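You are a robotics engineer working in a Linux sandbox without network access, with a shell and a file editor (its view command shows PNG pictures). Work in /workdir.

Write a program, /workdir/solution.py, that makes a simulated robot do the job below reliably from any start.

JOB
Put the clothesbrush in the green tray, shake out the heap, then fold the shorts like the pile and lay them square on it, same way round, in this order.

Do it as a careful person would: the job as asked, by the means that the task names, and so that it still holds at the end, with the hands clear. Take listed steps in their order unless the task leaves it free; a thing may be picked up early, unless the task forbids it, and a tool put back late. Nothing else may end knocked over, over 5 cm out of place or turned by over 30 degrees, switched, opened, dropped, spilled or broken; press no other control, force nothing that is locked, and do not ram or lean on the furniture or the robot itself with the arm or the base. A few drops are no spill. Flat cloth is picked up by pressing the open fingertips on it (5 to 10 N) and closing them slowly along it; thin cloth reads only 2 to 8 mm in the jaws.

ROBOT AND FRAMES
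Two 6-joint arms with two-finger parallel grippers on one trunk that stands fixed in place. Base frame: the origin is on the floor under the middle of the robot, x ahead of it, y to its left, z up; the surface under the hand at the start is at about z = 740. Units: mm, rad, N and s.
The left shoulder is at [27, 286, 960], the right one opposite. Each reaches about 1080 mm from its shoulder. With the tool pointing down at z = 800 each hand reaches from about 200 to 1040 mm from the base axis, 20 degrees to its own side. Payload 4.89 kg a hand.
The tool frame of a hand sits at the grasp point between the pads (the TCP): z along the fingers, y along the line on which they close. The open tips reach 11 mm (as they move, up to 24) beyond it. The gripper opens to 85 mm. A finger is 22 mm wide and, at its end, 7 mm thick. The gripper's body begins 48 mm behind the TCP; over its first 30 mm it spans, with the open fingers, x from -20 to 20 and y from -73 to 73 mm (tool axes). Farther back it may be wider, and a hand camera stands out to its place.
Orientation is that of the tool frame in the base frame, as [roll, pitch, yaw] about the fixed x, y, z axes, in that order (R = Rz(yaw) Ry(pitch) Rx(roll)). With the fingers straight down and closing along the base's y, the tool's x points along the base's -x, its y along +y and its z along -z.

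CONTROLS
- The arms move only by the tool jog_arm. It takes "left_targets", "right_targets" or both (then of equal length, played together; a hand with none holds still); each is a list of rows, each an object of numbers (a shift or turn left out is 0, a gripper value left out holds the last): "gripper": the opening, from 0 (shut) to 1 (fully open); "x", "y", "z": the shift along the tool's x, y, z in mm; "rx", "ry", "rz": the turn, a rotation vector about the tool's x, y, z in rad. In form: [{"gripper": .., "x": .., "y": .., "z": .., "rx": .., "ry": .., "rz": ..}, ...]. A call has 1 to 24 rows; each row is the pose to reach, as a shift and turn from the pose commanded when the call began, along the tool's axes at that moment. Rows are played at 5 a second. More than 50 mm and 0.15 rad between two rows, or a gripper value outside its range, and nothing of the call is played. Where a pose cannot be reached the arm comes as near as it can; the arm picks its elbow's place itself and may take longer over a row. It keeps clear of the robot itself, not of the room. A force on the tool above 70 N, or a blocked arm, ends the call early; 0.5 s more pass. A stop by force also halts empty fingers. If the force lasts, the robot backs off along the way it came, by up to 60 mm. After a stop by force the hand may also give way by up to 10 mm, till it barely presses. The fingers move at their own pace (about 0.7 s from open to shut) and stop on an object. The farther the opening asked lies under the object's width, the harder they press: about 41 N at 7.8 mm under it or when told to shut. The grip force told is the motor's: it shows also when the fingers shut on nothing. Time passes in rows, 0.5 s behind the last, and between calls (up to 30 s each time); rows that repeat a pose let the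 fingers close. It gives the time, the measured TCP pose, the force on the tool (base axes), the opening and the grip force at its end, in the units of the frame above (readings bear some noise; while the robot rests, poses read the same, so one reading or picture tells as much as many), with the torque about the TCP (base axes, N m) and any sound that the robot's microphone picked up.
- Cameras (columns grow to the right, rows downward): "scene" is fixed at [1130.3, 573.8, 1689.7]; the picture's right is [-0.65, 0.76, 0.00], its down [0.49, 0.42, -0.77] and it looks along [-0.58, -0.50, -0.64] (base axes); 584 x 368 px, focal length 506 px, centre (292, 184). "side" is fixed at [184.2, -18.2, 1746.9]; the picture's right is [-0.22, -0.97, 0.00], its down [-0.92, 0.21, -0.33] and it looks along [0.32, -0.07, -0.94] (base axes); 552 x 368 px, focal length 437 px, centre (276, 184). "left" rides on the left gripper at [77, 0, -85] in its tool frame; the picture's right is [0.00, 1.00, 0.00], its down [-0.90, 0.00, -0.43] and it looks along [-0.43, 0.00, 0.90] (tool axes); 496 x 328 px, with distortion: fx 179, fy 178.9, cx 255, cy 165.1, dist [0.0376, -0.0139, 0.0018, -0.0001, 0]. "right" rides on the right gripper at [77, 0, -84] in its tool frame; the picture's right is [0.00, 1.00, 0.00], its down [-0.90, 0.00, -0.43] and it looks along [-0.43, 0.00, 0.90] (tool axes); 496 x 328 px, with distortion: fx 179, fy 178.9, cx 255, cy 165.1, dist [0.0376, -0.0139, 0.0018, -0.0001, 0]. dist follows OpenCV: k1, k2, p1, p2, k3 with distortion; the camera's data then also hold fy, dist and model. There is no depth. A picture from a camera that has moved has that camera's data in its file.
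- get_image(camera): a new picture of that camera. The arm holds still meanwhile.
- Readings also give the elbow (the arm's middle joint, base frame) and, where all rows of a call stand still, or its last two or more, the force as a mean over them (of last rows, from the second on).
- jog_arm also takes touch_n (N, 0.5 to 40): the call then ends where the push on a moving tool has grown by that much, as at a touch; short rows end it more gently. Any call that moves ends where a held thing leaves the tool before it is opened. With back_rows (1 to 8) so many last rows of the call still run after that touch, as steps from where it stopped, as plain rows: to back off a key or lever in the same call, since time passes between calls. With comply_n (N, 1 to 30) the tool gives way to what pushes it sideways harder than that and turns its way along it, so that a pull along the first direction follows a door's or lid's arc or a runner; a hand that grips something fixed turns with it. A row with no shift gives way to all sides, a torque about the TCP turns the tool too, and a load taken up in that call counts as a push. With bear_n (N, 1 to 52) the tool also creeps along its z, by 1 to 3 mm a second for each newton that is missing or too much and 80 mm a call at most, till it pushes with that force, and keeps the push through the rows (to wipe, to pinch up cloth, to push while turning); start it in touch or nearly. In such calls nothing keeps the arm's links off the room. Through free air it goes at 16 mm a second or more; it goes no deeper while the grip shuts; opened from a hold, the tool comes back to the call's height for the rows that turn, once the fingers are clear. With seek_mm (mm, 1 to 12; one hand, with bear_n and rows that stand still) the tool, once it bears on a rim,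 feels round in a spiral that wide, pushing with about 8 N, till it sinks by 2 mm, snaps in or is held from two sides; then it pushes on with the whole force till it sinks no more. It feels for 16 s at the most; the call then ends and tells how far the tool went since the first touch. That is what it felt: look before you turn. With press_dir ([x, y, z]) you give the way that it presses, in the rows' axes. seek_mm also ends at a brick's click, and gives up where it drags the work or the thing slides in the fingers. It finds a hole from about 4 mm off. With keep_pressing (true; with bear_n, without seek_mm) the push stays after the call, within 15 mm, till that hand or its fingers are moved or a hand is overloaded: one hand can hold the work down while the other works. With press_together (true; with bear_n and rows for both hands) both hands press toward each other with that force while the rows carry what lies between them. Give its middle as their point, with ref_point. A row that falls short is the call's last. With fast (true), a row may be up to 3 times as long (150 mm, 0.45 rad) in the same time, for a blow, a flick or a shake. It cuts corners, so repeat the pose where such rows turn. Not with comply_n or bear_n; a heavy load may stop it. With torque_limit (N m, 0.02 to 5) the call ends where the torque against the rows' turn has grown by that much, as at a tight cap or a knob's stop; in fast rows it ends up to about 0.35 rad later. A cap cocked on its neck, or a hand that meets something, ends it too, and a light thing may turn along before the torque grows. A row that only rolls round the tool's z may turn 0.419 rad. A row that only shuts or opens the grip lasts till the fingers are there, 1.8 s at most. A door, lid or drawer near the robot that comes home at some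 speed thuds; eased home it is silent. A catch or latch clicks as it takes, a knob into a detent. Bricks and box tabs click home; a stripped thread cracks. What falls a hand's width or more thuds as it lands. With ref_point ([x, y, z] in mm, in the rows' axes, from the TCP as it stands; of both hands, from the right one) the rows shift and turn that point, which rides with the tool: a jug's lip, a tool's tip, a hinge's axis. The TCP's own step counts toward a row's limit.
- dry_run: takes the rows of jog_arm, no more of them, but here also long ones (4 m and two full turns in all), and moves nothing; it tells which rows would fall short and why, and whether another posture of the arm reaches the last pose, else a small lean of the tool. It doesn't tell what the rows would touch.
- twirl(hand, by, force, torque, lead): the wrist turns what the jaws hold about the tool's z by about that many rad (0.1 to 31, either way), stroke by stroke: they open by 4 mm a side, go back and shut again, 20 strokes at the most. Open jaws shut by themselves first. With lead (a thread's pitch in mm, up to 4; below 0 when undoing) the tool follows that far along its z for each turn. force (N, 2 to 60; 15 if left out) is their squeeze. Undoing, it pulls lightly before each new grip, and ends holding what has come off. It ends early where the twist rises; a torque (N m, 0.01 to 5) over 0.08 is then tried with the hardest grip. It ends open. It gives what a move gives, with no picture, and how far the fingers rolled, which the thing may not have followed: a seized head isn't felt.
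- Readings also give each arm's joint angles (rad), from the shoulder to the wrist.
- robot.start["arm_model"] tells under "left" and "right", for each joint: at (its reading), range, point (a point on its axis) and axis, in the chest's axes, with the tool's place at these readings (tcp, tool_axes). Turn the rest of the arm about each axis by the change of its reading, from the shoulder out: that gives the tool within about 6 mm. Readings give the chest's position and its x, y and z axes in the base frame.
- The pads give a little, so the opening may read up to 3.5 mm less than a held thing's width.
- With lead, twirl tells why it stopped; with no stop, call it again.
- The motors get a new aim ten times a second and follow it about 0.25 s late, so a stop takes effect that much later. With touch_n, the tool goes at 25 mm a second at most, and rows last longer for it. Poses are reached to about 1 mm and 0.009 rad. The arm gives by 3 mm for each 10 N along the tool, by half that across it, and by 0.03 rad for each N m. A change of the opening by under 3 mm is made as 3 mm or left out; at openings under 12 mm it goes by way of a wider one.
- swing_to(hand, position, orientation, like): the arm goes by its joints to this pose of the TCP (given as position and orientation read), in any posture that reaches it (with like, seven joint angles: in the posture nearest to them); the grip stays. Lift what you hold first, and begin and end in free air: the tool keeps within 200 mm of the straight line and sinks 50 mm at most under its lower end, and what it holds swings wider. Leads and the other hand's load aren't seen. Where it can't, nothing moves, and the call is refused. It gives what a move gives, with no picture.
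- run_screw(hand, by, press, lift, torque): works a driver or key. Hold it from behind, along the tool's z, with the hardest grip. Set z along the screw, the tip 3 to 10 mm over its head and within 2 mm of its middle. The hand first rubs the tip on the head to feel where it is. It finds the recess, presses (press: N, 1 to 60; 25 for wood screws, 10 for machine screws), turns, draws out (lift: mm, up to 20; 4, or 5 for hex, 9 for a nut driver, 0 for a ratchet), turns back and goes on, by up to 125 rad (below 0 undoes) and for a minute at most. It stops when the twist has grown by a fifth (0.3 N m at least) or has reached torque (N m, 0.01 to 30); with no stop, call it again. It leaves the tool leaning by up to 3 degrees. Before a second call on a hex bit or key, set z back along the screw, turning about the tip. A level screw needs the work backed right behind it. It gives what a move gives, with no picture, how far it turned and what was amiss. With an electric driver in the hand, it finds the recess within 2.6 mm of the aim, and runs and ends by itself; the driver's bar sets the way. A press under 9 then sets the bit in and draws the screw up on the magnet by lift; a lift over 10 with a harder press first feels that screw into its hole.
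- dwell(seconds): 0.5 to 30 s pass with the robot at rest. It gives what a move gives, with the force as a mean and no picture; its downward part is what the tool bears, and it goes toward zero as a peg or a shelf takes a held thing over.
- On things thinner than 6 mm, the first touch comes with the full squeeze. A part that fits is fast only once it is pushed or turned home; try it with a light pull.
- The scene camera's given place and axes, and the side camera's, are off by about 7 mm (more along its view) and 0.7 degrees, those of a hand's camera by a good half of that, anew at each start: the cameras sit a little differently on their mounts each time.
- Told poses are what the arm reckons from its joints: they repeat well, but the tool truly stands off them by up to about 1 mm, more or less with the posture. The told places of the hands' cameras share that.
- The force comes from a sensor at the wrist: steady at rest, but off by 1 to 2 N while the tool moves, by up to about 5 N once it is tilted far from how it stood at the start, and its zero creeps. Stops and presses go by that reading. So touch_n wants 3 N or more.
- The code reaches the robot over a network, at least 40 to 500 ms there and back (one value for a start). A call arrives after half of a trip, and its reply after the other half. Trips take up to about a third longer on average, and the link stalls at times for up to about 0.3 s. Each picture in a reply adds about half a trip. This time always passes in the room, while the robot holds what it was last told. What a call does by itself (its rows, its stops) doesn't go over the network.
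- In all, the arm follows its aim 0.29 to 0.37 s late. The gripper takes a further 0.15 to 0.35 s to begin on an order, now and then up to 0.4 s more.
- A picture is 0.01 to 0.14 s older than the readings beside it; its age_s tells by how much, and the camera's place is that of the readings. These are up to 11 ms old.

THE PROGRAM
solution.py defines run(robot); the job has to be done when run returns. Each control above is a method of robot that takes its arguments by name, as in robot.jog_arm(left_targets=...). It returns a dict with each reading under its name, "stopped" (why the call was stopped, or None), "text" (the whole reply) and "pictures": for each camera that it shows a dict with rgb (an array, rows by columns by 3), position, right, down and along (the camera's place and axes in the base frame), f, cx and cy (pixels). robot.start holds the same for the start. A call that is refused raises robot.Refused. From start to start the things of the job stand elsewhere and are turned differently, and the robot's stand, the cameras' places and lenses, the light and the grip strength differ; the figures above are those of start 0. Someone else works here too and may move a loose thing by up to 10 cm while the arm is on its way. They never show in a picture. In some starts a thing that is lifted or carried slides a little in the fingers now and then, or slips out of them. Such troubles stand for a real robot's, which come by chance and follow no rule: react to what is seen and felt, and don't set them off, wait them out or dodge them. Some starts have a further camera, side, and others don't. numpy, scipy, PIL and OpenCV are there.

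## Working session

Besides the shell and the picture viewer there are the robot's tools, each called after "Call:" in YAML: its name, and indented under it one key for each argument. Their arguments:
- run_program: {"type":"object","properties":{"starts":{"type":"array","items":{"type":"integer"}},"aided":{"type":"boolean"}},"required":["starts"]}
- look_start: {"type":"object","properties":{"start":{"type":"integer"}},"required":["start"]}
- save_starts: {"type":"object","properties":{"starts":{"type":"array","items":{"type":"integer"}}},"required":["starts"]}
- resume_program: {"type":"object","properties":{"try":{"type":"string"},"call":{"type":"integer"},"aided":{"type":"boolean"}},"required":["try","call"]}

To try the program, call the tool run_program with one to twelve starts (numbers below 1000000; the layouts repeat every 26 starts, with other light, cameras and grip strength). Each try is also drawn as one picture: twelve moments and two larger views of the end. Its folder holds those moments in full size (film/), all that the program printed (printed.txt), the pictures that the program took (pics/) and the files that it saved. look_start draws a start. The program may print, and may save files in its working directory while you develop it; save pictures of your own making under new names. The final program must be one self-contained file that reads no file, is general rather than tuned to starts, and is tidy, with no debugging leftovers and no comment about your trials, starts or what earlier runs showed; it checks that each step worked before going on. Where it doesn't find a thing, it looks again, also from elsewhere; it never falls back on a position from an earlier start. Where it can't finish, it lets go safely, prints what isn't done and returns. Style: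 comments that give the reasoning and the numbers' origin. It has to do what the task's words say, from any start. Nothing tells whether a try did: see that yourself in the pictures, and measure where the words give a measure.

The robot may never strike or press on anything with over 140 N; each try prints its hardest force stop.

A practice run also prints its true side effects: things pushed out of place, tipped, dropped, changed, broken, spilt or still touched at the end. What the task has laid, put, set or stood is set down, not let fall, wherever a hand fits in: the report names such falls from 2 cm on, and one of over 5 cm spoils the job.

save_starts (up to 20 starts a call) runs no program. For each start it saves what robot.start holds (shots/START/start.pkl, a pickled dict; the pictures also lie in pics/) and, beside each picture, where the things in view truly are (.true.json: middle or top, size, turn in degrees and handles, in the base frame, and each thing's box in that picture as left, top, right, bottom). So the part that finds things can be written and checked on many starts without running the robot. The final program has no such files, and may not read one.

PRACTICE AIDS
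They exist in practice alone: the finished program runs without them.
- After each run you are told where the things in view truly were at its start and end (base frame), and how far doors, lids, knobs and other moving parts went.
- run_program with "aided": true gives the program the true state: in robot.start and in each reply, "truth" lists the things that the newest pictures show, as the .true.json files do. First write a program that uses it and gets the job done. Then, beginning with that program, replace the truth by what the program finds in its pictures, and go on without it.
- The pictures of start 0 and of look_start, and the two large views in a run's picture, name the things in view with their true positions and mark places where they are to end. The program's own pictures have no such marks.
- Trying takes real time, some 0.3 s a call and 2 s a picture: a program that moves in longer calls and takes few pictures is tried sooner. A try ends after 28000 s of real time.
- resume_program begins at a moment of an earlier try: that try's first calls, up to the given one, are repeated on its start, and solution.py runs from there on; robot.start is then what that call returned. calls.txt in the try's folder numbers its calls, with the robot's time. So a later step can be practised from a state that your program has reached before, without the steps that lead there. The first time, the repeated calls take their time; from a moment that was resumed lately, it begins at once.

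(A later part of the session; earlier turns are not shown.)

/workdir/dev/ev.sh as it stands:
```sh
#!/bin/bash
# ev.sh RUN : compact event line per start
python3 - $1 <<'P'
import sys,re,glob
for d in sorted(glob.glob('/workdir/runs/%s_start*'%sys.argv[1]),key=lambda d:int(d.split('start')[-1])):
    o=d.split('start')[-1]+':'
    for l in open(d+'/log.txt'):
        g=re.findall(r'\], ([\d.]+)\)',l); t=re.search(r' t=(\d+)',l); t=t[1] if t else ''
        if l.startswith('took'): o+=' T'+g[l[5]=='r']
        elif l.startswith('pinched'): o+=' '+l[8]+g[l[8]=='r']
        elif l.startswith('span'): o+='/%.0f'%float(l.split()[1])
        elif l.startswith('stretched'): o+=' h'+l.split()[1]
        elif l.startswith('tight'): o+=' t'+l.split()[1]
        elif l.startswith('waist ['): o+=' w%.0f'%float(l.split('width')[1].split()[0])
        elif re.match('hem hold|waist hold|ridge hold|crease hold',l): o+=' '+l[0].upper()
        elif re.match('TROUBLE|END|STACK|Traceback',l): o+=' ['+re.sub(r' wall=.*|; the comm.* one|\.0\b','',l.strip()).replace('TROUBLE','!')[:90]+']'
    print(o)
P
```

```bash
cd /workdir/dev; ./ev.sh 041 | cut -c1-1400
```

```text
29: l5.2 T2.7/555 T2.1/672 H w364 l4.4 r4.0 h169 W w360 l36.8 l4.8 r8.0 t2 R r6.7 l8.4 t2 C [STACK over [-1, 3, -1, -15] rough 15.11] [END None t=241]
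35: l8.8 T2.0/652 T2.7/709 H w402 [! the waist does not lie open t=113] l3.2 T2.0/592 T2.0/703 H w380 l4.4 r4.4 h170 W w356 l34.3 l6.8 r7.1 t1 R r10.4 l11.6 t1 C [STACK over [-1, -3, -5, 5] rough 13.81] [END None t=329]
36: [! the brush does not lie in the tray t=27] [! the brush is not in the jaws t=46] [! the brush does not lie in the tray t=74] [! the brush does not lie in the tray t=106] [! the brush does not lie in the tray t=143] l5.4 T2.7/324 T4.4/671 H w386 l8.2 r7.5 h170 W w363 [! inner the waist does not lie open] w361 l3.1 r4.4 h157 W [! inner stopped in row 24 (right hand): the held thing left the tool] w303 l3.7 r6.5 h170 W w9 [! inner the waist does not lie open] [! the waist does not lie open t=355] l2.4 T2.4/629 T1.7/675 H w364 l2.7 r7.5 h170 W w356 l20.7 l7.1 r7.5 t4 R [! the halves do not lie on each other t=525] l2.4 T2.4/519 T2.0/673 H w370 l4.4 r3.7 h169 W w358 l31.6 l7.5 r6.8 t2 R [! the halves do not lie on each other t=709] [END the halves do not lie on each other t=709]
43: l8.4 T2.4/557 T2.4/666 H w367 l4.3 r4.3 h168 W w360 l41.3 l7.7 r5.5 t2 R r7.7 l8.9 t1 C [STACK over [-1, 1, 3, -11] rough 22.82] [END None t=233]
45: l6.5 T1.7/550 T2.4/670 H w370 l4.1 r3.6 h170 W w369 l37.2 l3.6 r7.9 t2 R r9.1 l7.7 t2 C [STACK over [-1, -5, -1, 5] rough 17.39] [END None t=238]
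51: l7.6 T1.9/563 T2.4/671 H w371 l5.9 r3.2 h170 W w368 [! inner stopped in row 12 (left hand): the force on the tool passed its limit at 70 N (the] w366 l7.6 r7.3 h168 W w361 l48.9 l8.4 r8.4 t2 R r11.9 l10.0 t2 C [STACK over [1, -1, -7, -13] rough 12.78] [END None t=275]
56: [! stopped in row 18 (right hand): the held thing left the tool t=25] l6.4 T2.4/647 T2.4/693 H w378 l5.6 r4.4 h170 W w362 l36.4 l8.4 r5.2 t1 R r6.8 l10.0 t1 C [STACK over [-3, -5, -5, -3] rough 12.04] [END None t=276]
167: l7.2 T3.6/633 T0.0 T2.4/692 H w376 l4.0 r5.2 h169 W w354 l30.8 l4.4 r9.2 t2 R [! the halves do not lie on each other t=252] l6.0 T2.4/495 T2.8/578 T2.4/662 H w386 l0.0 r4.4 [! inner the left hand does not hold the waist's corner] w340 l4.8 r4.8 h170 W w350 l18.8 l4.8 r8.0 t3 R r8.4 l8.8 t2 C [STACK over [-1, 19, -11, -7] rough 9.74] [! the shorts do not lie square on the pile t=548] l8.0 T2.0/614 T2.4/689 H w312 l3.2 r0.0 [! inner the right hand does not hold the waist's corner] w291 [! the waist does not lie open t=673] [END the waist does not lie open t=673]
```

```bash
cd /workdir; ls dev runs | head -120; wc -l dev/p*.py
```

```text
dev:
base.py
build.sh
d_dev.py
d_dry.py
d_res.py
d_var.py
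e1.py
e2.py
e3.py
e4.py
e5.py
e6.py
e7.py
ed.py
ev.sh
fake.py
fake_eyes.py
final.sh
hv.py
key.py
kin.py
lg.sh
lr.sh
lv.py
mv.py
old_p3_026.py
old_p3_029.py
old_p3_G.py
old_p3_W2.py
old_p3_trail.py
ov.py
p0_head.py
p1_arms.py
p2_sight.py
p3_job.py
pick.py
pm.py
pv.py
raw.py
res.sh
seq.py
sheet.py
sheet2.py
show.py
stats.py
t_caught.py
t_room.py
t_survey.py
t_tip.py
tools.py
vis.py
wv.py

runs:
003_start0
004_start0
004_start1
004_start5
004_start6
005_start0
006_start0
008_start11
008_start115
008_start141
008_start37
008_start63
008_start89
009_start11
009_start24
009_start4
009_start9
010_start0
010_start11
010_start17
010_start2
010_start21
011_start0
011_start11
011_start14
011_start17
011_start2
011_start20
011_start22
011_start24
011_start5
011_start7
011_start8
011_start9
012_start0
012_start11
012_start14
012_start17
012_start2
012_start20
012_start22
012_start3
012_start5
012_start7
012_start8
012_start9
013_start0
013_start1
013_start10
013_start13
013_start17
013_start2
013_start3
013_start4
013_start5
013_start6
013_start7
013_start8
014_start4
015_start4
016_start4
017_start4
018_start4
019_start4
020_start4
   73 dev/p0_head.py
  208 dev/p1_arms.py
  229 dev/p2_sight.py
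  725 dev/p3_job.py
   22 dev/pick.py
   13 dev/pm.py
   22 dev/pv.py
 1292 total
```

```bash
cd /workdir/dev; cat lg.sh ev.sh build.sh final.sh; bash lg.sh 041 "" 36 | cut -c1-220 | head -120
```

```text
#!/bin/bash
# lg.sh RUN pattern starts...
r=$1; p=$2; shift; shift
for s in "$@"; do echo "== $s"; grep -E "$p" /workdir/runs/${r}_start$s/log.txt | sed -e 's/\.0\b//g' -e "s/[(),']//g" -e 's/  */ /g' -e 's/ wall=[0-9]*//' -E -e 's/\] \[[-0-9. ]*\] ([0-9.]+)/] \1/g' | cut -c1-170; done
#!/bin/bash
# ev.sh RUN : compact event line per start
python3 - $1 <<'P'
import sys,re,glob
for d in sorted(glob.glob('/workdir/runs/%s_start*'%sys.argv[1]),key=lambda d:int(d.split('start')[-1])):
    o=d.split('start')[-1]+':'
    for l in open(d+'/log.txt'):
        g=re.findall(r'\], ([\d.]+)\)',l); t=re.search(r' t=(\d+)',l); t=t[1] if t else ''
        if l.startswith('took'): o+=' T'+g[l[5]=='r']
        elif l.startswith('pinched'): o+=' '+l[8]+g[l[8]=='r']
        elif l.startswith('span'): o+='/%.0f'%float(l.split()[1])
        elif l.startswith('stretched'): o+=' h'+l.split()[1]
        elif l.startswith('tight'): o+=' t'+l.split()[1]
        elif l.startswith('waist ['): o+=' w%.0f'%float(l.split('width')[1].split()[0])
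        elif re.match('hem hold|waist hold|ridge hold|crease hold',l): o+=' '+l[0].upper()
        elif re.match('TROUBLE|END|STACK|Traceback',l): o+=' ['+re.sub(r' wall=.*|; the comm.* one|\.0\b','',l.strip()).replace('TROUBLE','!')[:90]+']'
    print(o)
P
#!/bin/bash
# dev build
cd /workdir/dev
(cat p0_head.py p1_arms.py p2_sight.py p3_job.py d_dev.py d_var.py; echo "def variant(r): return 0") > ../solution.py
python3 -m py_compile ../solution.py
#!/bin/bash
cd /workdir/dev
cat p0_head.py p1_arms.py p2_sight.py p3_job.py | grep -v '#DEV$' > ../solution.py
python3 -m py_compile ../solution.py; python3 -m pyflakes ../solution.py 2>/dev/null; wc -l ../solution.py
== 36
variant 0
pile [642 -195 0] 2.95 0.76 table [452 -205 0] -0.05 554
brush [855 -215 0] -86.43 0.65
 TRUE clothesbrush [855 -213 757] 94
tray [592 -461 0] -12.32 0.75
tray [590 -464 0] -12.1 0.77
 TRUE green tray [589 -462 751] 78
brush [854 -218 0] -85.52 0.73
 TRUE clothesbrush [855 -213 757] 94
brush t=15 l [380 470 1180] 85.3 r [854 -218 769] 40.1
stopped: stopped in row 2 right hand: the force on the tool changed by as much as was asked; the commanded pose now l
put t=23 l [380 470 1180] 85.3 r [591 -465 772] 39.4
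tray [586 -463 0] -12.41 0.5
 TRUE green tray [588 -462 751] 78
brush [541 -455 0] -13.71 0.8
 TRUE clothesbrush [542 -455 772] -12
TROUBLE the brush does not lie in the tray t=27 l [380 470 1180] 85.3 r [623 -464 977] 85.3
pile [641 -195 0] 2.65 0.74 table [455 -203 0] -0.35 554
brush [542 -459 0] -8.31 0.69
 TRUE clothesbrush [542 -455 772] -12
tray [589 -461 0] -12.56 0.47
tray [587 -463 0] -12.22 0.5
 TRUE green tray [588 -462 751] 78
brush [539 -454 0] -13.63 0.72
 TRUE clothesbrush [542 -455 772] -12
brush t=42 l [379 470 1181] 85.3 r [540 -455 778] 49.3
TROUBLE the brush is not in the jaws t=46 l [379 470 1181] 85.3 r [539 -455 879] 58.8
pile [639 -192 0] 2.26 0.73 table [453 -200 0] 0.26 546
brush [548 -465 0] -6.13 0.68
 TRUE clothesbrush [548 -460 771] -8
tray [592 -438 0] -11.44 0.61
tray [592 -440 0] -12.17 0.57
 TRUE green tray [592 -439 751] 79
brush [552 -460 0] -10.76 0.76
 TRUE clothesbrush [548 -460 771] -8
brush t=62 l [381 471 1180] 85.3 r [552 -461 769] 40.5
tray [671 -297 0] 84.95 0.31
 TRUE green tray [665 -411 920] 88
stopped: stopped in row 1 right hand: the force on the tool changed by as much as was asked; the commanded pose now l
put t=69 l [381 471 1180] 85.3 r [672 -297 810] 40.5
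tray [644 -244 0] 82.77 0.41
 TRUE green tray [647 -260 792] 173
brush [687 -293 0] -89.02 0.61
 TRUE clothesbrush [671 -301 812] 86
TROUBLE the brush does not lie in the tray t=74 l [380 470 1180] 85.3 r [704 -296 977] 84.7
pile [641 -193 0] 2.88 0.53 table [452 -203 0] -0.12 554
brush [684 -307 0] -93.46 0.69
 TRUE clothesbrush [671 -301 812] 86
tray [649 -260 0] 80.82 0.45
tray [646 -249 0] 82.79 0.44
 TRUE green tray [647 -260 792] 173
brush [663 -256 0] 82.01 0.58
 TRUE clothesbrush [671 -301 812] 86
brush [687 -274 0] -91.13 0.49
 TRUE clothesbrush [671 -301 812] 86
brush [661 -268 0] 82.44 0.57
 TRUE clothesbrush [671 -301 812] 86
stopped: stopped in row 2 right hand: the force on the tool changed by as much as was asked; the commanded pose now l
brush t=92 l [380 471 1181] 85.3 r [664 -267 804] 42.2
tray [650 -110 0] -91.55 0.43
 TRUE green tray [688 -221 919] 89
stopped: stopped in row 1 right hand: the force on the tool changed by as much as was asked; the commanded pose now l
put t=102 l [380 470 1181] 85.3 r [650 -110 808] 41.5
tray [618 -92 0] 85.93 0.43
 TRUE green tray [621 -103 792] 177
brush [658 -134 0] -90.26 0.6
 TRUE clothesbrush [649 -138 812] 89
TROUBLE the brush does not lie in the tray t=106 l [380 470 1180] 85.3 r [682 -110 977] 85.3
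pile [642 -193 0] 1.74 0.62 table [452 -199 0] -0.26 550
brush [666 -137 0] -87.97 0.64
 TRUE clothesbrush [649 -138 812] 89
tray [625 -94 0] 83.44 0.4
tray [621 -94 0] -93.81 0.44
 TRUE green tray [621 -103 792] 177
brush [646 -98 0] -90.55 0.59
 TRUE clothesbrush [649 -138 812] 89
brush [657 -109 0] -87.32 0.51
 TRUE clothesbrush [649 -138 812] 89
brush [650 -106 0] -87.76 0.52
 TRUE clothesbrush [649 -138 812] 89
stopped: stopped in row 2 right hand: the force on the tool changed by as much as was asked; the commanded pose now l
brush t=128 l [379 469 1180] 85.3 r [652 -106 804] 42.5
tray [619 50 0] -92.41 0.43
 TRUE green tray [662 -64 919] 88
stopped: stopped in row 2 right hand: the force on the tool changed by as much as was asked; the commanded pose now l
put t=138 l [380 469 1180] 85.3 r [619 50 778] 41.1
tray [587 52 0] -92.08 0.45
 TRUE green tray [588 52 763] 178
brush [620 24 0] -88.83 0.83
 TRUE clothesbrush [615 24 781] 90
TROUBLE the brush does not lie in the tray t=143 l [380 470 1180] 85.3 r [651 50 977] 85.3
pile [639 -192 0] 2.12 0.74 table [453 -199 0] 0.12 546
brush [622 24 0] -89.12 0.73
 TRUE clothesbrush [615 24 781] 90
tray [590 52 0] 86.3 0.44
tray [588 52 0] 87.71 0.45
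 TRUE green tray [588 52 763] 178
brush [614 34 0] -91.02 0.84
 TRUE clothesbrush [615 24 781] 90
brush [615 33 0] -89.7 0.84
 TRUE clothesbrush [615 24 781] 90
brush t=161 l [380 469 1179] 85.3 r [616 33 773] 39.4
stopped: stopped in row 2 right hand: the force on the tool changed by as much as was asked; the commanded pose now l
put t=165 l [380 469 1179] 85.3 r [588 53 773] 39.4
tray [585 50 0] -90.93 0.35
 TRUE green tray [585 51 757] 179
brush [589 48 0] -92.23 0.85
 TRUE clothesbrush [587 48 768] 87
heap tip [602 195 752] [0.95 -0.32 0]
 TRUE [[702 114 741] [816 113 741] [837 222 743] [687 255 742] [790 179 741]] open 0.17 top 834
pinched left t=182 l [645 180 794] 5.4 r [382 -470 1181] 85.3
pile again [641 -191 0] 2.8 0.81
 TRUE folded blue shorts [641 -189 773] 94
 tip 199.8 [705 25 1324] true 0 [703 36 1318]
took right t=208 l [720 -1 1660] 4.8 r [701 21 1338] 2.7
span 323.8
 tip 222.3 [751 29 976] true 1 [760 13 966]
took left t=230 l [745 31 990] 4.4 r [720 0 1660] 3.1
span 670.93
```

```bash
cd /workdir/dev; cat p0_head.py p1_arms.py
```

```text
"""Brush into the tray; shake out the shorts, fold them and lay them on the pile.

Lengths are in mm, angles in degrees unless a name says rad, forces in N.
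"""
from contextlib import suppress

import cv2
import numpy as np
from scipy import ndimage
from scipy.optimize import minimize
from scipy.spatial.transform import Rotation

HANDS = ("left", "right")
SIDE = {"left": 1, "right": -1}
UP = np.array([0.0, 0.0, 1.0])
TABLE_Z = 740.0  # from the task


class Trouble(Exception):
    """A step did not work; the caller may clear up and try again."""


class Slipped(Trouble):
    """What a hand carried has left its fingers."""


class Crowded(Trouble):
    """The arms would meet on a move; it was not begun."""


# ---------------------------------------------------------------- geometry

def unit(v):
    return np.asarray(v, float) / max(np.linalg.norm(v), 1e-9)


def level(p, z=0.0):
    return np.array([p[0], p[1], z], float)


def bearing(v):
    return np.degrees(np.arctan2(v[1], v[0]))


def toward(angle):
    return np.array([np.cos(np.radians(angle)), np.sin(np.radians(angle)), 0.0])


def turn(axis, angle):
    return Rotation.from_rotvec(unit(axis) * np.radians(angle)).as_matrix()


def wrap(angle, period=360.0):
    return (angle + period / 2) % period - period / 2


def other(hand):
    return HANDS[hand == "left"]


class Place:
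    """A level frame: u runs away from the robot, v to its left."""

    def __init__(self, origin, angle):
        self.origin, self.angle = level(origin), float(angle)
        self.u, self.v = toward(angle), toward(angle + 90)

    def at(self, u, v, z=0.0):
        return self.origin + np.multiply.outer(u, self.u) + np.multiply.outer(v, self.v) + z * UP

    def local(self, points):
        return (np.asarray(points)[..., :2] - self.origin[:2]) @ np.array([self.u[:2], self.v[:2]]).T


# -------------------------------------------------------------------- arms

# Link sizes as robot.start["arm_model"] gives them.
BASE = {h: np.array([60.0, 420.0 * SIDE[h], 960.0]) for h in HANDS}
UPPER_ARM, FOREARM, WRIST_ASIDE, WRIST_AHEAD, HAND_LENGTH = 425.0, 392.0, 127.0, 100.0, 242.0
STRETCH = 803.0  # shoulder to wrist with the elbow still 20 degrees from straight
TUCK = 170.0  # with the wrist any nearer to the base's axis, the elbow folds onto its stop
CAMERA = np.array([77.0, 0.0, -85.0])  # in the tool frame, from the task
JAW_WIDTH = 85.0
HAND_DOWN = np.diag([-1.0, 1.0, -1.0])

# Longest shift (mm) and turn (rad) of a row; rows play five a second.
SLOW, STEADY, BRISK, FLICK = (25, 0.10), (45, 0.14), (80, 0.33), (140, 0.42)


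def radial(hand, p):
    return np.linalg.norm(level(p) - level(BASE[hand]))


def arm_plane(hand, p):
    """Bearing of the arm's plane when its wrist stands over p."""
    d = level(p) - level(BASE[hand])
    return bearing(d) + SIDE[hand] * np.degrees(np.arcsin(WRIST_ASIDE / max(np.linalg.norm(d), 150)))


def pose_from(hand, p, rot):
    """A pose is position, lean (a level vector, in degrees) and roll from the arm's plane.

    Roll is nearly the last joint's angle, so straight lines between such poses never wind
    the wrist through its stop.
    """
    z = rot[:, 2]
    lean = unit(level(z))[:2] * np.degrees(np.arccos(np.clip(-z[2], -1, 1)))
    rest = rotation_of(hand, np.r_[p, lean, 0.0]).T @ rot
    return np.r_[p, lean, -bearing(rest[:, 0])]


def rotation_of(hand, pose):
    lean = turn([pose[4], -pose[3], 0], np.hypot(pose[3], pose[4]))
    return lean @ turn(UP, arm_plane(hand, pose) + pose[5]) @ HAND_DOWN


def tool_down(camera_side, tilt=0.0):
    """Fingers down, the camera toward that bearing; tilt leans the hand over to that side."""
    return turn(toward(camera_side + 90), tilt) @ turn(UP, camera_side - 180) @ HAND_DOWN


def posture(hand, p, rot):
    """The arm's joints (elbow up) for a tool pose, its stretch and its last joint's angle."""
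    wrist = p - HAND_LENGTH * rot[:, 2]
    ahead = toward(arm_plane(hand, wrist))
    inward = SIDE[hand] * np.cross(ahead, UP)
    link = unit(SIDE[hand] * np.cross(inward, rot[:, 2]))
    knuckle = wrist - WRIST_AHEAD * link
    end = knuckle - WRIST_ASIDE * inward
    out, up = (end - BASE[hand]) @ ahead, end[2] - BASE[hand][2]
    stretch = np.hypot(out, up)
    cosine = (UPPER_ARM**2 + stretch**2 - FOREARM**2) / (2 * UPPER_ARM * stretch)
    rise = np.arctan2(up, out) + np.arccos(np.clip(cosine, -1, 1))
    elbow = BASE[hand] + UPPER_ARM * (np.cos(rise) * ahead + np.sin(rise) * UP)
    return dict(elbow=elbow, end=end, knuckle=knuckle, wrist=wrist, inward=inward, link=link,
                stretch=stretch, out=out, twist=np.degrees(np.arccos(np.clip(-link @ rot[:, 0], -1, 1))))


def body(hand, p, rot, gap):
    """The arm as rows of balls (x, y, z, radius): links first, the last 21 are the hand."""
    j = posture(hand, p, rot)
    x, y, z = rot.T
    aside = 138 * j["inward"]
    parts = [(BASE[hand] + aside, j["elbow"] + aside, 62, 9), (j["elbow"] + aside, j["elbow"], 60, 3),
             (j["elbow"], j["end"], 48, 10), (j["end"] - 30 * j["inward"], j["knuckle"], 46, 5),
             (j["knuckle"] - 30 * j["link"], j["wrist"], 46, 5),
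             (j["wrist"] - 30 * z, p - 100 * z, 44, 6), (p - 95 * z + 40 * x, p + rot @ CAMERA, 28, 3)]
    parts += [(p - 70 * z + s * (30 + gap / 3) * y, p + 8 * z + s * (4 + gap / 2) * y, 13, 6) for s in (-1, 1)]
    return np.vstack([np.c_[np.linspace(a, b, n), np.full(n, r)] for a, b, r, n in parts])


def room_between(a, b):
    return (np.linalg.norm(a[:, None, :3] - b[None, :, :3], axis=2) - a[:, None, 3] - b[None, :, 3]).min()


def within_reach(hand, pose):
    """The pose itself, or leaned outward or inward just enough for the arm to get there."""
    ahead = unit(level(pose) - level(BASE[hand]))[:2] * (1 if radial(hand, pose) > 550 else -1)
    for more in range(0, 100, 2):
        leaned = pose + np.r_[0, 0, 0, more * ahead, 0]
        j = posture(hand, pose[:3], rotation_of(hand, leaned))
        if j["stretch"] <= STRETCH and j["out"] >= TUCK:
            return leaned
    raise Trouble(f"the {hand} hand cannot reach {pose[:3].round()}")


def reachable(poses):
    try:
        for hand, pose in poses.items():
            within_reach(hand, pose)
    except Trouble:
        return False
    return True


def parked(hand):
    """High over the table's near edge, out of the other hand's way and of its view."""
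    return np.r_[380, 470 * SIDE[hand], 1180, 0, 0, 0]


class Arms:
    def __init__(self, robot):
        self.robot, self.now = robot, robot.start

    def position(self, hand):
        return np.array(self.now[hand + "_position"], float)

    def rotation(self, hand):
        return Rotation.from_euler("xyz", self.now[hand + "_orientation"]).as_matrix()

    def pose(self, hand):
        return pose_from(hand, self.position(hand), self.rotation(hand))

    def shifted(self, hand, by):
        return pose_from(hand, self.position(hand) + by, self.rotation(hand))

    def gap(self, hand):
        return self.now[hand + "_finger_gap"]

    def span(self):
        return np.linalg.norm(self.position("left") - self.position("right"))

    def body(self, hand):
        return body(hand, self.position(hand), self.rotation(hand), self.gap(hand))

    def call(self, **arguments):
        """One jog_arm call. True if it ended at the touch that was asked for."""
        try:
            self.now = self.robot.jog_arm(**arguments)
        except self.robot.Refused as refusal:
            raise Trouble(f"a move was refused: {refusal}")
        stopped = self.now["stopped"]
        if stopped and "left the tool" in stopped:
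            raise Slipped(stopped)
        if stopped and not ("touch_n" in arguments and "as much as was asked" in stopped):
            raise Trouble(stopped)
        return bool(stopped)

    def path(self, ways, paces):
        """Rows for both hands through their waypoints, checked for reach and for room."""
        ways = {h: [self.pose(h)] + [within_reach(h, q) for q in np.atleast_2d(w)] for h, w in ways.items()}
        rows = {h: [] for h in ways}
        for k in range(1, max(map(len, ways.values()))):
            pace = paces[min(k, len(paces)) - 1]
            legs = {h: (w[min(k, len(w)) - 1], w[min(k, len(w) - 1)]) for h, w in ways.items()}
            count = 1
            for h, (a, b) in legs.items():
                turns = Rotation.from_matrix([rotation_of(h, within_reach(h, q)) for q in np.linspace(a, b, 7)])
                count = max(count, np.linalg.norm(b[:3] - a[:3]) / pace[0],
                            6 * (turns[:-1].inv() * turns[1:]).magnitude().max() / pace[1])
            for h, (a, b) in legs.items():
                poses = [within_reach(h, q) for q in np.linspace(a, b, int(np.ceil(count)) + 1)[1:]]
                rows[h] += [(q[:3], rotation_of(h, q)) for q in poses]
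        least = min(15, room_between(*map(self.body, HANDS)) - 2)
        for k in range(len(next(iter(rows.values())))):
            bodies = [body(h, *rows[h][k], self.gap(h)) if h in rows else self.body(h) for h in HANDS]
            if room_between(*bodies) < least:
                raise Crowded(f"the arms would meet near {bodies[0][-1, :3].round()} {bodies[1][-1, :3].round()}")
        return rows

    def move(self, *paces, grip=None, touch=None, **ways):
        """Each named hand goes through its pose or poses. True if it ended at a touch.

        There is a pace for each leg; the last one holds for the rest.
        """
        rows = self.path(ways, paces)
        options = {"touch_n": touch} if touch else {"fast": True} if max(paces)[0] > 50 else {}
        if paces[-1][0] > 50:  # the arm trails its rows: let it arrive before anything is read
            rows = {h: r + r[-1:] for h, r in rows.items()}
        total = len(next(iter(rows.values())))
        for part in np.array_split(np.arange(total), -(-total // 24)):
            targets = {h + "_targets": [self.row(h, *rows[h][k]) for k in part] for h in rows}
            for h, width in (grip or {}).items():
                targets[h + "_targets"][0]["gripper"] = width / JAW_WIDTH
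            grip = None
            if self.call(**targets, **options):
                return True
            for h in rows:
                if np.linalg.norm(self.position(h) - rows[h][part[-1]][0]) > 25:
                    raise Trouble(f"the {h} hand fell short of {rows[h][part[-1]][0].round()}")
        return False

    def travel(self, *paces, width=JAW_WIDTH, **ways):
        """A move of empty hands. If they are in each other's way, they park and then go one by one."""
        try:
            self.move(*paces, grip={h: width for h in ways}, **ways)
        except Crowded:
            for hand in (*ways, *ways)[:2 * len(ways) - 1]:
                with suppress(Crowded):
                    self.move(BRISK, **{hand: parked(hand)})
            for hand in ways:
                self.move(*paces, grip={hand: width}, **{hand: ways[hand]})

    def row(self, hand, p, rot):
        axes = self.rotation(hand).T
        values = np.r_[axes @ (p - self.position(hand)), Rotation.from_matrix(axes @ rot).as_rotvec()]
        return dict(zip(("x", "y", "z", "rx", "ry", "rz"), map(float, values)))

    def grip(self, hands, width):
        self.call(**{h + "_targets": [{"gripper": width / JAW_WIDTH}] for h in hands})
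```

```bash
cd /workdir/dev; cat p2_sight.py; cat d_dev.py d_var.py
```

```text
# ------------------------------------------------------------------- sight

# Outlines (u, v) about each thing's middle, measured in pictures from above.
PILE = np.array([(-137, -155), (135, -153), (136, 120), (115, 133), (-52, 150), (-55, 62),
                 (-90, 40), (-137, 37)], float)
PILE_BOX = np.array([(-137, -155), (141, 161)], float)  # with the rounded edges that the outline cuts off
PILE_RIGHT = np.array([(-137, -155), (135, -153), (135, -45), (-137, -45)], float)
TOP_LAYER = np.array([(-100, -155), (135, -153), (135, 125), (-100, 40)], float)  # without the waistband
TRAY = np.array([(-85, -50), (85, -50), (85, 50), (-85, 50)], float)
BRUSH = np.array([(-60, -20), (60, -20), (60, 20), (-60, 20)], float)
PILE_Z, TRAY_RIM_Z, BRUSH_TOP_Z = TABLE_Z + 41, TABLE_Z + 22, TABLE_Z + 34
BRUSH_GRIP_Z = BRUSH_TOP_Z - 5  # the pads then cover its wooden back and the tips stay off the table
# What the open gripper hides of the left half of its own picture, in focal lengths from the centre.
FINGERS = np.array([(-0.31, 0.14), (-0.56, 0.14), (-0.72, 0.40), (-1.15, 0.55), (-1.6, 1.0), (0.05, 1.0),
                    (0.05, 0.68), (-0.48, 0.68), (-0.31, 0.38)])


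class View:
    """A picture from a hand camera, as colour maps that can be read at points in the room.

    Colours are logarithms of red/green and blue/green, less those of the table's wood, which
    takes out brightness, shadows and the camera's cast. On that scale the cloth is at
    (-0.40, 0.53), the floor at (-0.10, 0.25), the tray at (-0.79, -0.14) and the brush between
    (0.22, -0.10) and, where it gleams, (0.05, 0.15).
    """

    def __init__(self, picture, arm=None, wood=None):
        self.picture = picture
        self.eye = np.array(picture["position"], float)
        light = np.log(cv2.GaussianBlur(picture["rgb"].astype(np.float32), (0, 0), 0.7) + 4)
        colour = light[..., ::2] - light[..., 1:2]
        self.clear = self.unhidden(arm)
        self.wood = self.wood_colour(colour) if wood is None else wood
        red, blue = np.moveaxis(colour - self.wood, 2, 0)
        wooden = np.clip(1.4 - np.hypot(red, blue) / 0.14, 0, 1)
        # The floor under the table takes on the wood's colour, but is less than half as bright.
        lit = light[..., 1] - np.percentile(light[..., 1][wooden * self.clear >= (wooden * self.clear).max()], 60)
        self.maps = {"cloth": np.clip(np.minimum((blue - red) / 0.93, blue / 0.4), 0, 1),
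                     "tray": np.clip(-(red + 0.75 * blue) / 0.8, 0, 1),
                     "brush": np.clip((red + 0.75 * blue) / 0.13, 0, 1),
                     "wood": wooden * np.clip(1.1 + lit / 0.8, 0, 1)}
        self.maps["light"] = light.mean(2)
        # Seen from the side the cloth is in its own shade: less blue, but far darker than the walls.
        self.maps["hanging"] = self.maps["cloth"] * (light[..., 1] < np.percentile(light[..., 1], 80) - 0.45)

    def pixels(self, points):
        c = self.picture
        d = np.asarray(points, float) - self.eye
        depth = np.maximum(d @ c["along"], 1e-3)
        a, b = d @ c["right"] / depth, d @ c["down"] / depth
        k1, k2, p1, p2, k3 = c.get("dist", (0,) * 5)
        r = np.minimum(a * a + b * b, 3.2)  # the lens model holds only to the picture's corners
        gain = 1 + r * (k1 + r * (k2 + r * k3))
        a, b = a * gain + 2 * p1 * a * b + p2 * (r + 2 * a * a), b * gain + p1 * (r + 2 * b * b) + 2 * p2 * a * b
        return np.clip(np.stack([a * c["f"] + c["cx"], b * c.get("fy", c["f"]) + c["cy"]], -1), -9e3, 9e3)

    def unhidden(self, arm):
        c = self.picture
        clear = np.zeros(c["rgb"].shape[:2], np.float32)
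        clear[2:-2, 2:-2] = 1
        for s in (1, -1):
            cv2.fillPoly(clear, [np.int32(FINGERS * [s, 1] * c["f"] + [c["cx"], c["cy"]])], 0)
        for ball in () if arm is None else arm:
            if (ball[:3] - self.eye) @ c["along"] > 1.5 * ball[3]:
                shell = ball[:3] + 1.5 * ball[3] * np.r_[np.eye(3), -np.eye(3)]
                cv2.fillConvexPoly(clear, cv2.convexHull(np.int32(self.pixels(shell))), 0)
        return clear

    def wood_colour(self, colour):
        """Wood is the warmest colour that fills much of the ground in front of the robot."""
        points = Place([0, 0], 0).at(*np.mgrid[450:1050:10, -450:350:10], TABLE_Z)
        found = self.read(colour, points)[self.read(self.clear, points) > 0.99]
        warmth = found[:, 0] - found[:, 1]
        return np.median(found[abs(warmth - np.percentile(warmth, 70)) < 0.12], axis=0)

    def read(self, image, points):
        at = self.pixels(points).astype(np.float32)
        found = cv2.remap(image, at.reshape(-1, at.shape[-2], 2), None, cv2.INTER_LINEAR)
        return found.reshape(at.shape[:-1] + image.shape[2:])


def shows(views, kind, points):
    """How much the points look like that kind (0 to 1), and whether any view sees them.

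    Views count by how squarely they look down, since slanting ones smear what stands high.
    """
    total = weight = 0
    for view in views:
        d = view.eye - points
        w = (view.read(view.clear, points) > 0.99) * (d[..., 2] / np.linalg.norm(d, axis=-1)) ** 8
        total, weight = total + w * view.read(view.maps[kind], points), weight + w
    return (total / np.maximum(weight, 1e-12)).astype(np.float32), weight > 0


def rim_of(outline, spacing=6.0):
    """Evenly spaced points on an anticlockwise outline, and their outward normals."""
    points, normals = [], []
    for a, b in zip(outline, np.roll(outline, -1, axis=0)):
        count = max(int(np.linalg.norm(b - a) / spacing), 1)
        points += [a + (b - a) * (k + 0.5) / count for k in range(count)]
        normals += [unit([b[1] - a[1], a[0] - b[0]])] * count
    return np.array(points), np.array(normals)


def inside(outline, points, margin=0.0):
    """Which of the points (u, v) lie in the outline, grown by the margin."""
    low = outline.min(0) - abs(margin) - 4
    image = np.zeros(np.int32(np.ptp(outline, axis=0) + 2 * abs(margin) + 9)[::-1], np.uint8)
    corners = [np.int32(np.round(outline - low))]
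    cv2.fillPoly(image, corners, 1)
    if margin:
        cv2.polylines(image, corners, True, int(margin > 0), int(2 * abs(margin)))
    cell = np.clip(np.int32(np.round(points - low)), 0, np.array(image.shape[::-1]) - 1)
    return image[cell[..., 1], cell[..., 0]] > 0


def contrast(views, kind, outline, z, place, band):
    """Mean step of the colour across an outline laid at the place, where both sides are seen."""
    points, normals = rim_of(outline)
    across = points + np.multiply.outer([-1, -0.4, 0.4, 1], band * normals)
    value, seen = shows(views, kind, place.at(across[..., 0], across[..., 1], z))
    return float(((value[:2].mean(0) - value[2:].mean(0)) * seen.all(0)).mean())


def find(views, kind, outline, z, near, radius, angles, allowed=None):
    """Where a flat shape of that colour lies at height z: its place and its contrast (0 to 1)."""
    size = np.linalg.norm(outline, axis=1).max()
    step = max(size / 35, 3.0)
    cells = np.arange(-radius - size, radius + size, step)
    points = Place(near, 0).at(*np.meshgrid(cells, cells, indexing="ij"), z)
    value, seen = shows(views, kind, points)
    if allowed is not None:
        value *= allowed(points)
    reach = np.arange(-int(size / step) - 5, int(size / step) + 6) * step
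    patch = Place([0, 0], 0).at(*np.meshgrid(reach, reach, indexing="ij"))
    best = (-np.inf,)
    for angle in angles:
        local = Place([0, 0], angle).local(patch)
        core = inside(outline, local)
        ring = inside(outline, local, 4 * step) & ~core
        kernel = np.float32(core / core.sum() - ring / ring.sum())
        score = cv2.filter2D(value, -1, kernel, borderType=cv2.BORDER_CONSTANT)
        score[np.linalg.norm(points[..., :2] - near[:2], axis=-1) > radius] = -1
        cell = np.unravel_index(score.argmax(), score.shape)
        if score[cell] > best[0]:
            best = score[cell], np.r_[points[cell][:2], angle]
    # A band two pixels wide on each side spans the blur of an edge.
    band = 2 * min(np.linalg.norm(v.eye - level(best[1], z)) / v.picture["f"] for v in views) + 1
    fit = minimize(lambda q: -contrast(views, kind, outline, z, Place(q, q[2]), band), best[1],
                   method="Nelder-Mead",
                   options=dict(initial_simplex=best[1] + np.r_[np.zeros((1, 3)), np.diag([4, 4, 250 / size])],
                                xatol=0.3, fatol=1e-3))
    return Place(fit.x, fit.x[2]), float(best[0])


def find_table(views, pile):
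    """The table as a place on its near edge in front of the pile, and v of its left edge."""
    def step_in_wood(points, outward):
        across = points + np.multiply.outer([-14, -6, 6, 14], outward)[:, None]
        wood, seen = shows(views, "wood", across)
        bare = seen.all(0) & (shows(views, "cloth", across)[0].max(0) < 0.7)
        return ((wood[:2].mean(0) - wood[2:].mean(0)) * bare).mean()

    along = np.arange(-450.0, 450, 10)
    edges = [Place(pile.at(-back, 0), pile.angle + skew) for back in range(150, 330, 4) for skew in range(-12, 13)]
    table = max(edges, key=lambda e: step_in_wood(e.at(0 * along, along, TABLE_Z), -e.u))
    along = np.arange(0.0, 780, 10)
    left = max(range(250, 900, 4), key=lambda v: step_in_wood(table.at(along, 0 * along + v, TABLE_Z), table.v))
    return table, float(left)


def cloth_patch(views, near, radius, z, allowed):
    """Points, 3 mm apart, of the largest piece of cloth in the allowed part of a square."""
    cells = np.arange(-radius, radius, 3.0)
    points = Place(near, 0).at(*np.meshgrid(cells, cells, indexing="ij"), z)
    mask = np.uint8((shows(views, "cloth", points)[0] > 0.58) & allowed(points))
    mask = cv2.morphologyEx(mask, cv2.MORPH_CLOSE, np.ones((3, 3), np.uint8))
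    mask = cv2.morphologyEx(mask, cv2.MORPH_OPEN, np.ones((3, 3), np.uint8))
    count, labels, stats, _ = cv2.connectedComponentsWithStats(mask)
    if count < 2 or stats[1:, cv2.CC_STAT_AREA].max() < 300:  # less than a palm's worth
        raise Trouble("the shorts are not in view")
    return points[labels == 1 + stats[1:, cv2.CC_STAT_AREA].argmax()]


def outermost(patch, direction):
    """The patch's farthest point that way, and the direction from it into the cloth."""
    far = patch @ direction
    away = np.linalg.norm(patch - patch[far.argmax()], axis=1)
    tip = patch[(far > far.max() - 3) & (away < 20)].mean(0)
    return tip, unit(patch[away < 60].mean(0) - tip)


def lowest_tip(views, place, depths, heights):
    """Carve away what any view shows to be air under a holding hand; the tip of what is left.

    Gives the height of the tip and the middle of the cloth just above it.
    """
    u, v, z = np.meshgrid(depths, np.arange(-200.0, 201, 4), heights, indexing="ij")
    points = place.at(u, v) + z[..., None] * UP
    solid, witnesses = True, 0
    for view in views:
        seen = view.read(view.clear, points) > 0.99
        solid &= ~seen | (view.read(view.maps["hanging"], points) > 0.45)
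        witnesses += seen
    labels, count = ndimage.label(solid & (witnesses >= min(len(views), 2)))
    sizes = np.bincount(labels.ravel())[1:]
    if count == 0 or sizes.max() < 150:
        raise Trouble("nothing is seen to hang from the hand")
    cloth = points[labels == 1 + sizes.argmax()]
    bottom = cloth[:, 2].min()
    tip = cloth[cloth[:, 2].argmin()]
    for _ in range(2):
        tip = cloth[(cloth[:, 2] < bottom + 14) & (np.linalg.norm(cloth - tip, axis=1) < 40)].mean(0)
    return level(tip, bottom)


def judge_stack(view, pile):
    """How far cloth sticks out over the pile's sides (near, right, far, left), and how rough its top is.

    Roughness is the steepest change of brightness over the top layer, 25 mm inside its edges,
    where a wrinkle or the edge of a layer that falls short would throw a shadow.
    """
    u, v = np.mgrid[-260:261:2.0, -260:261:2.0]
    local, points = np.stack([u, v], -1), pile.at(u, v, PILE_Z + 10)
    cloth = ndimage.binary_opening(shows([view], "cloth", points)[0] > 0.58, iterations=2)
    over = np.r_[PILE_BOX[0] - local[cloth].min(0), local[cloth].max(0) - PILE_BOX[1]]
    slope = ndimage.gaussian_gradient_magnitude(view.read(view.maps["light"], points), 1.5) / 2
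    return over, 1000 * np.percentile(slope[inside(TOP_LAYER, local, -25)], 99)

import time
LOG=open('log.txt','w'); T0=time.time(); LAST={}; VAR={}
def log(*a):
    print(*[np.round(x,2 if abs(x).max()<=1 else 0).tolist() if isinstance(x,np.ndarray) else round(float(x),2) if isinstance(x,(float,np.floating)) else x for x in a],file=LOG,flush=True)
def say(job,m):
    n=job.arms.now; log(m,'t=%.0f wall=%.0f'%(n['t'],time.time()-T0),*[(h[0],[round(x) for x in n[h+'_position']],n[h+'_contact_force'],n[h+'_finger_gap']) for h in HANDS])
def truth(job,name='blue work shorts',place=None):
    T=LAST.get('truth') or []
    for t in T if isinstance(T,list) else T['things']:
        if t['name']==name:
            if 'own_corners' not in t: log('   TRUE',name,t['centre'],t['yaw']); return True
            C=np.array(t['own_corners']+[t['neck']])
            if place: C=np.c_[place.local(C),C[:,2]]
            log('   TRUE',C,'open',t['lies_open'],'top',t['top_z'],*(['X',place.local(np.array(t['corners']))] if place else [])); return True
def spy(job,m,place=None):
    say(job,m)
    for c in ('scene','side'):
        if c in job.robot.start['pictures'] or c=='scene':
            job.robot.get_image(camera=c)
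            if truth(job,place=place): break
class Tap:
    def __init__(s,r): s.r=r; s.start=r.start; s.Refused=r.Refused
    def get_image(s,**k):
        r=s.r.get_image(**k); LAST['truth']=r.get('truth'); return r
    def jog_arm(s,**k):
        r=s.r.jog_arm(**k)
        for l in r['text'].split('\n'):
            if 'out of reach' in l: log('!!',l[:220])
        if 'bear_n' in k and VAR.get('text'): log(r['text'][:900])
        if r['stopped']: log('stopped:',r['stopped'][:110])
        return r
    def __getattr__(s,n): return getattr(s.r,n)
def start_dev(job):
    job.robot=job.arms.robot=Tap(job.robot); k=variant(job.robot)
    VAR.update(variants(k),k=k); log('variant',k)
def low(job):
    T=LAST.get('truth') or []
    for t in T if isinstance(T,list) else T['things']:
        if 'own_corners' in t:
            C=np.array(t['own_corners']); i=C[:,2].argmin(); return 'true %d %s'%(i,C[i].tolist())
def restore(job,line):
    import re
    x=[float(v) for v in re.findall(r'-?\d+\.?\d*',line)]
    job.pile=Place(x[0:2],x[3]); job.table=Place(x[5:7],x[8]); job.left_edge=x[9]; job.strip=(175+job.left_edge)/2
FOLDINGS=3
def variants(k): return {}
_run=run
def run(robot):
    try: _run(robot)
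    except Exception:
        import traceback
        log(traceback.format_exc())
```

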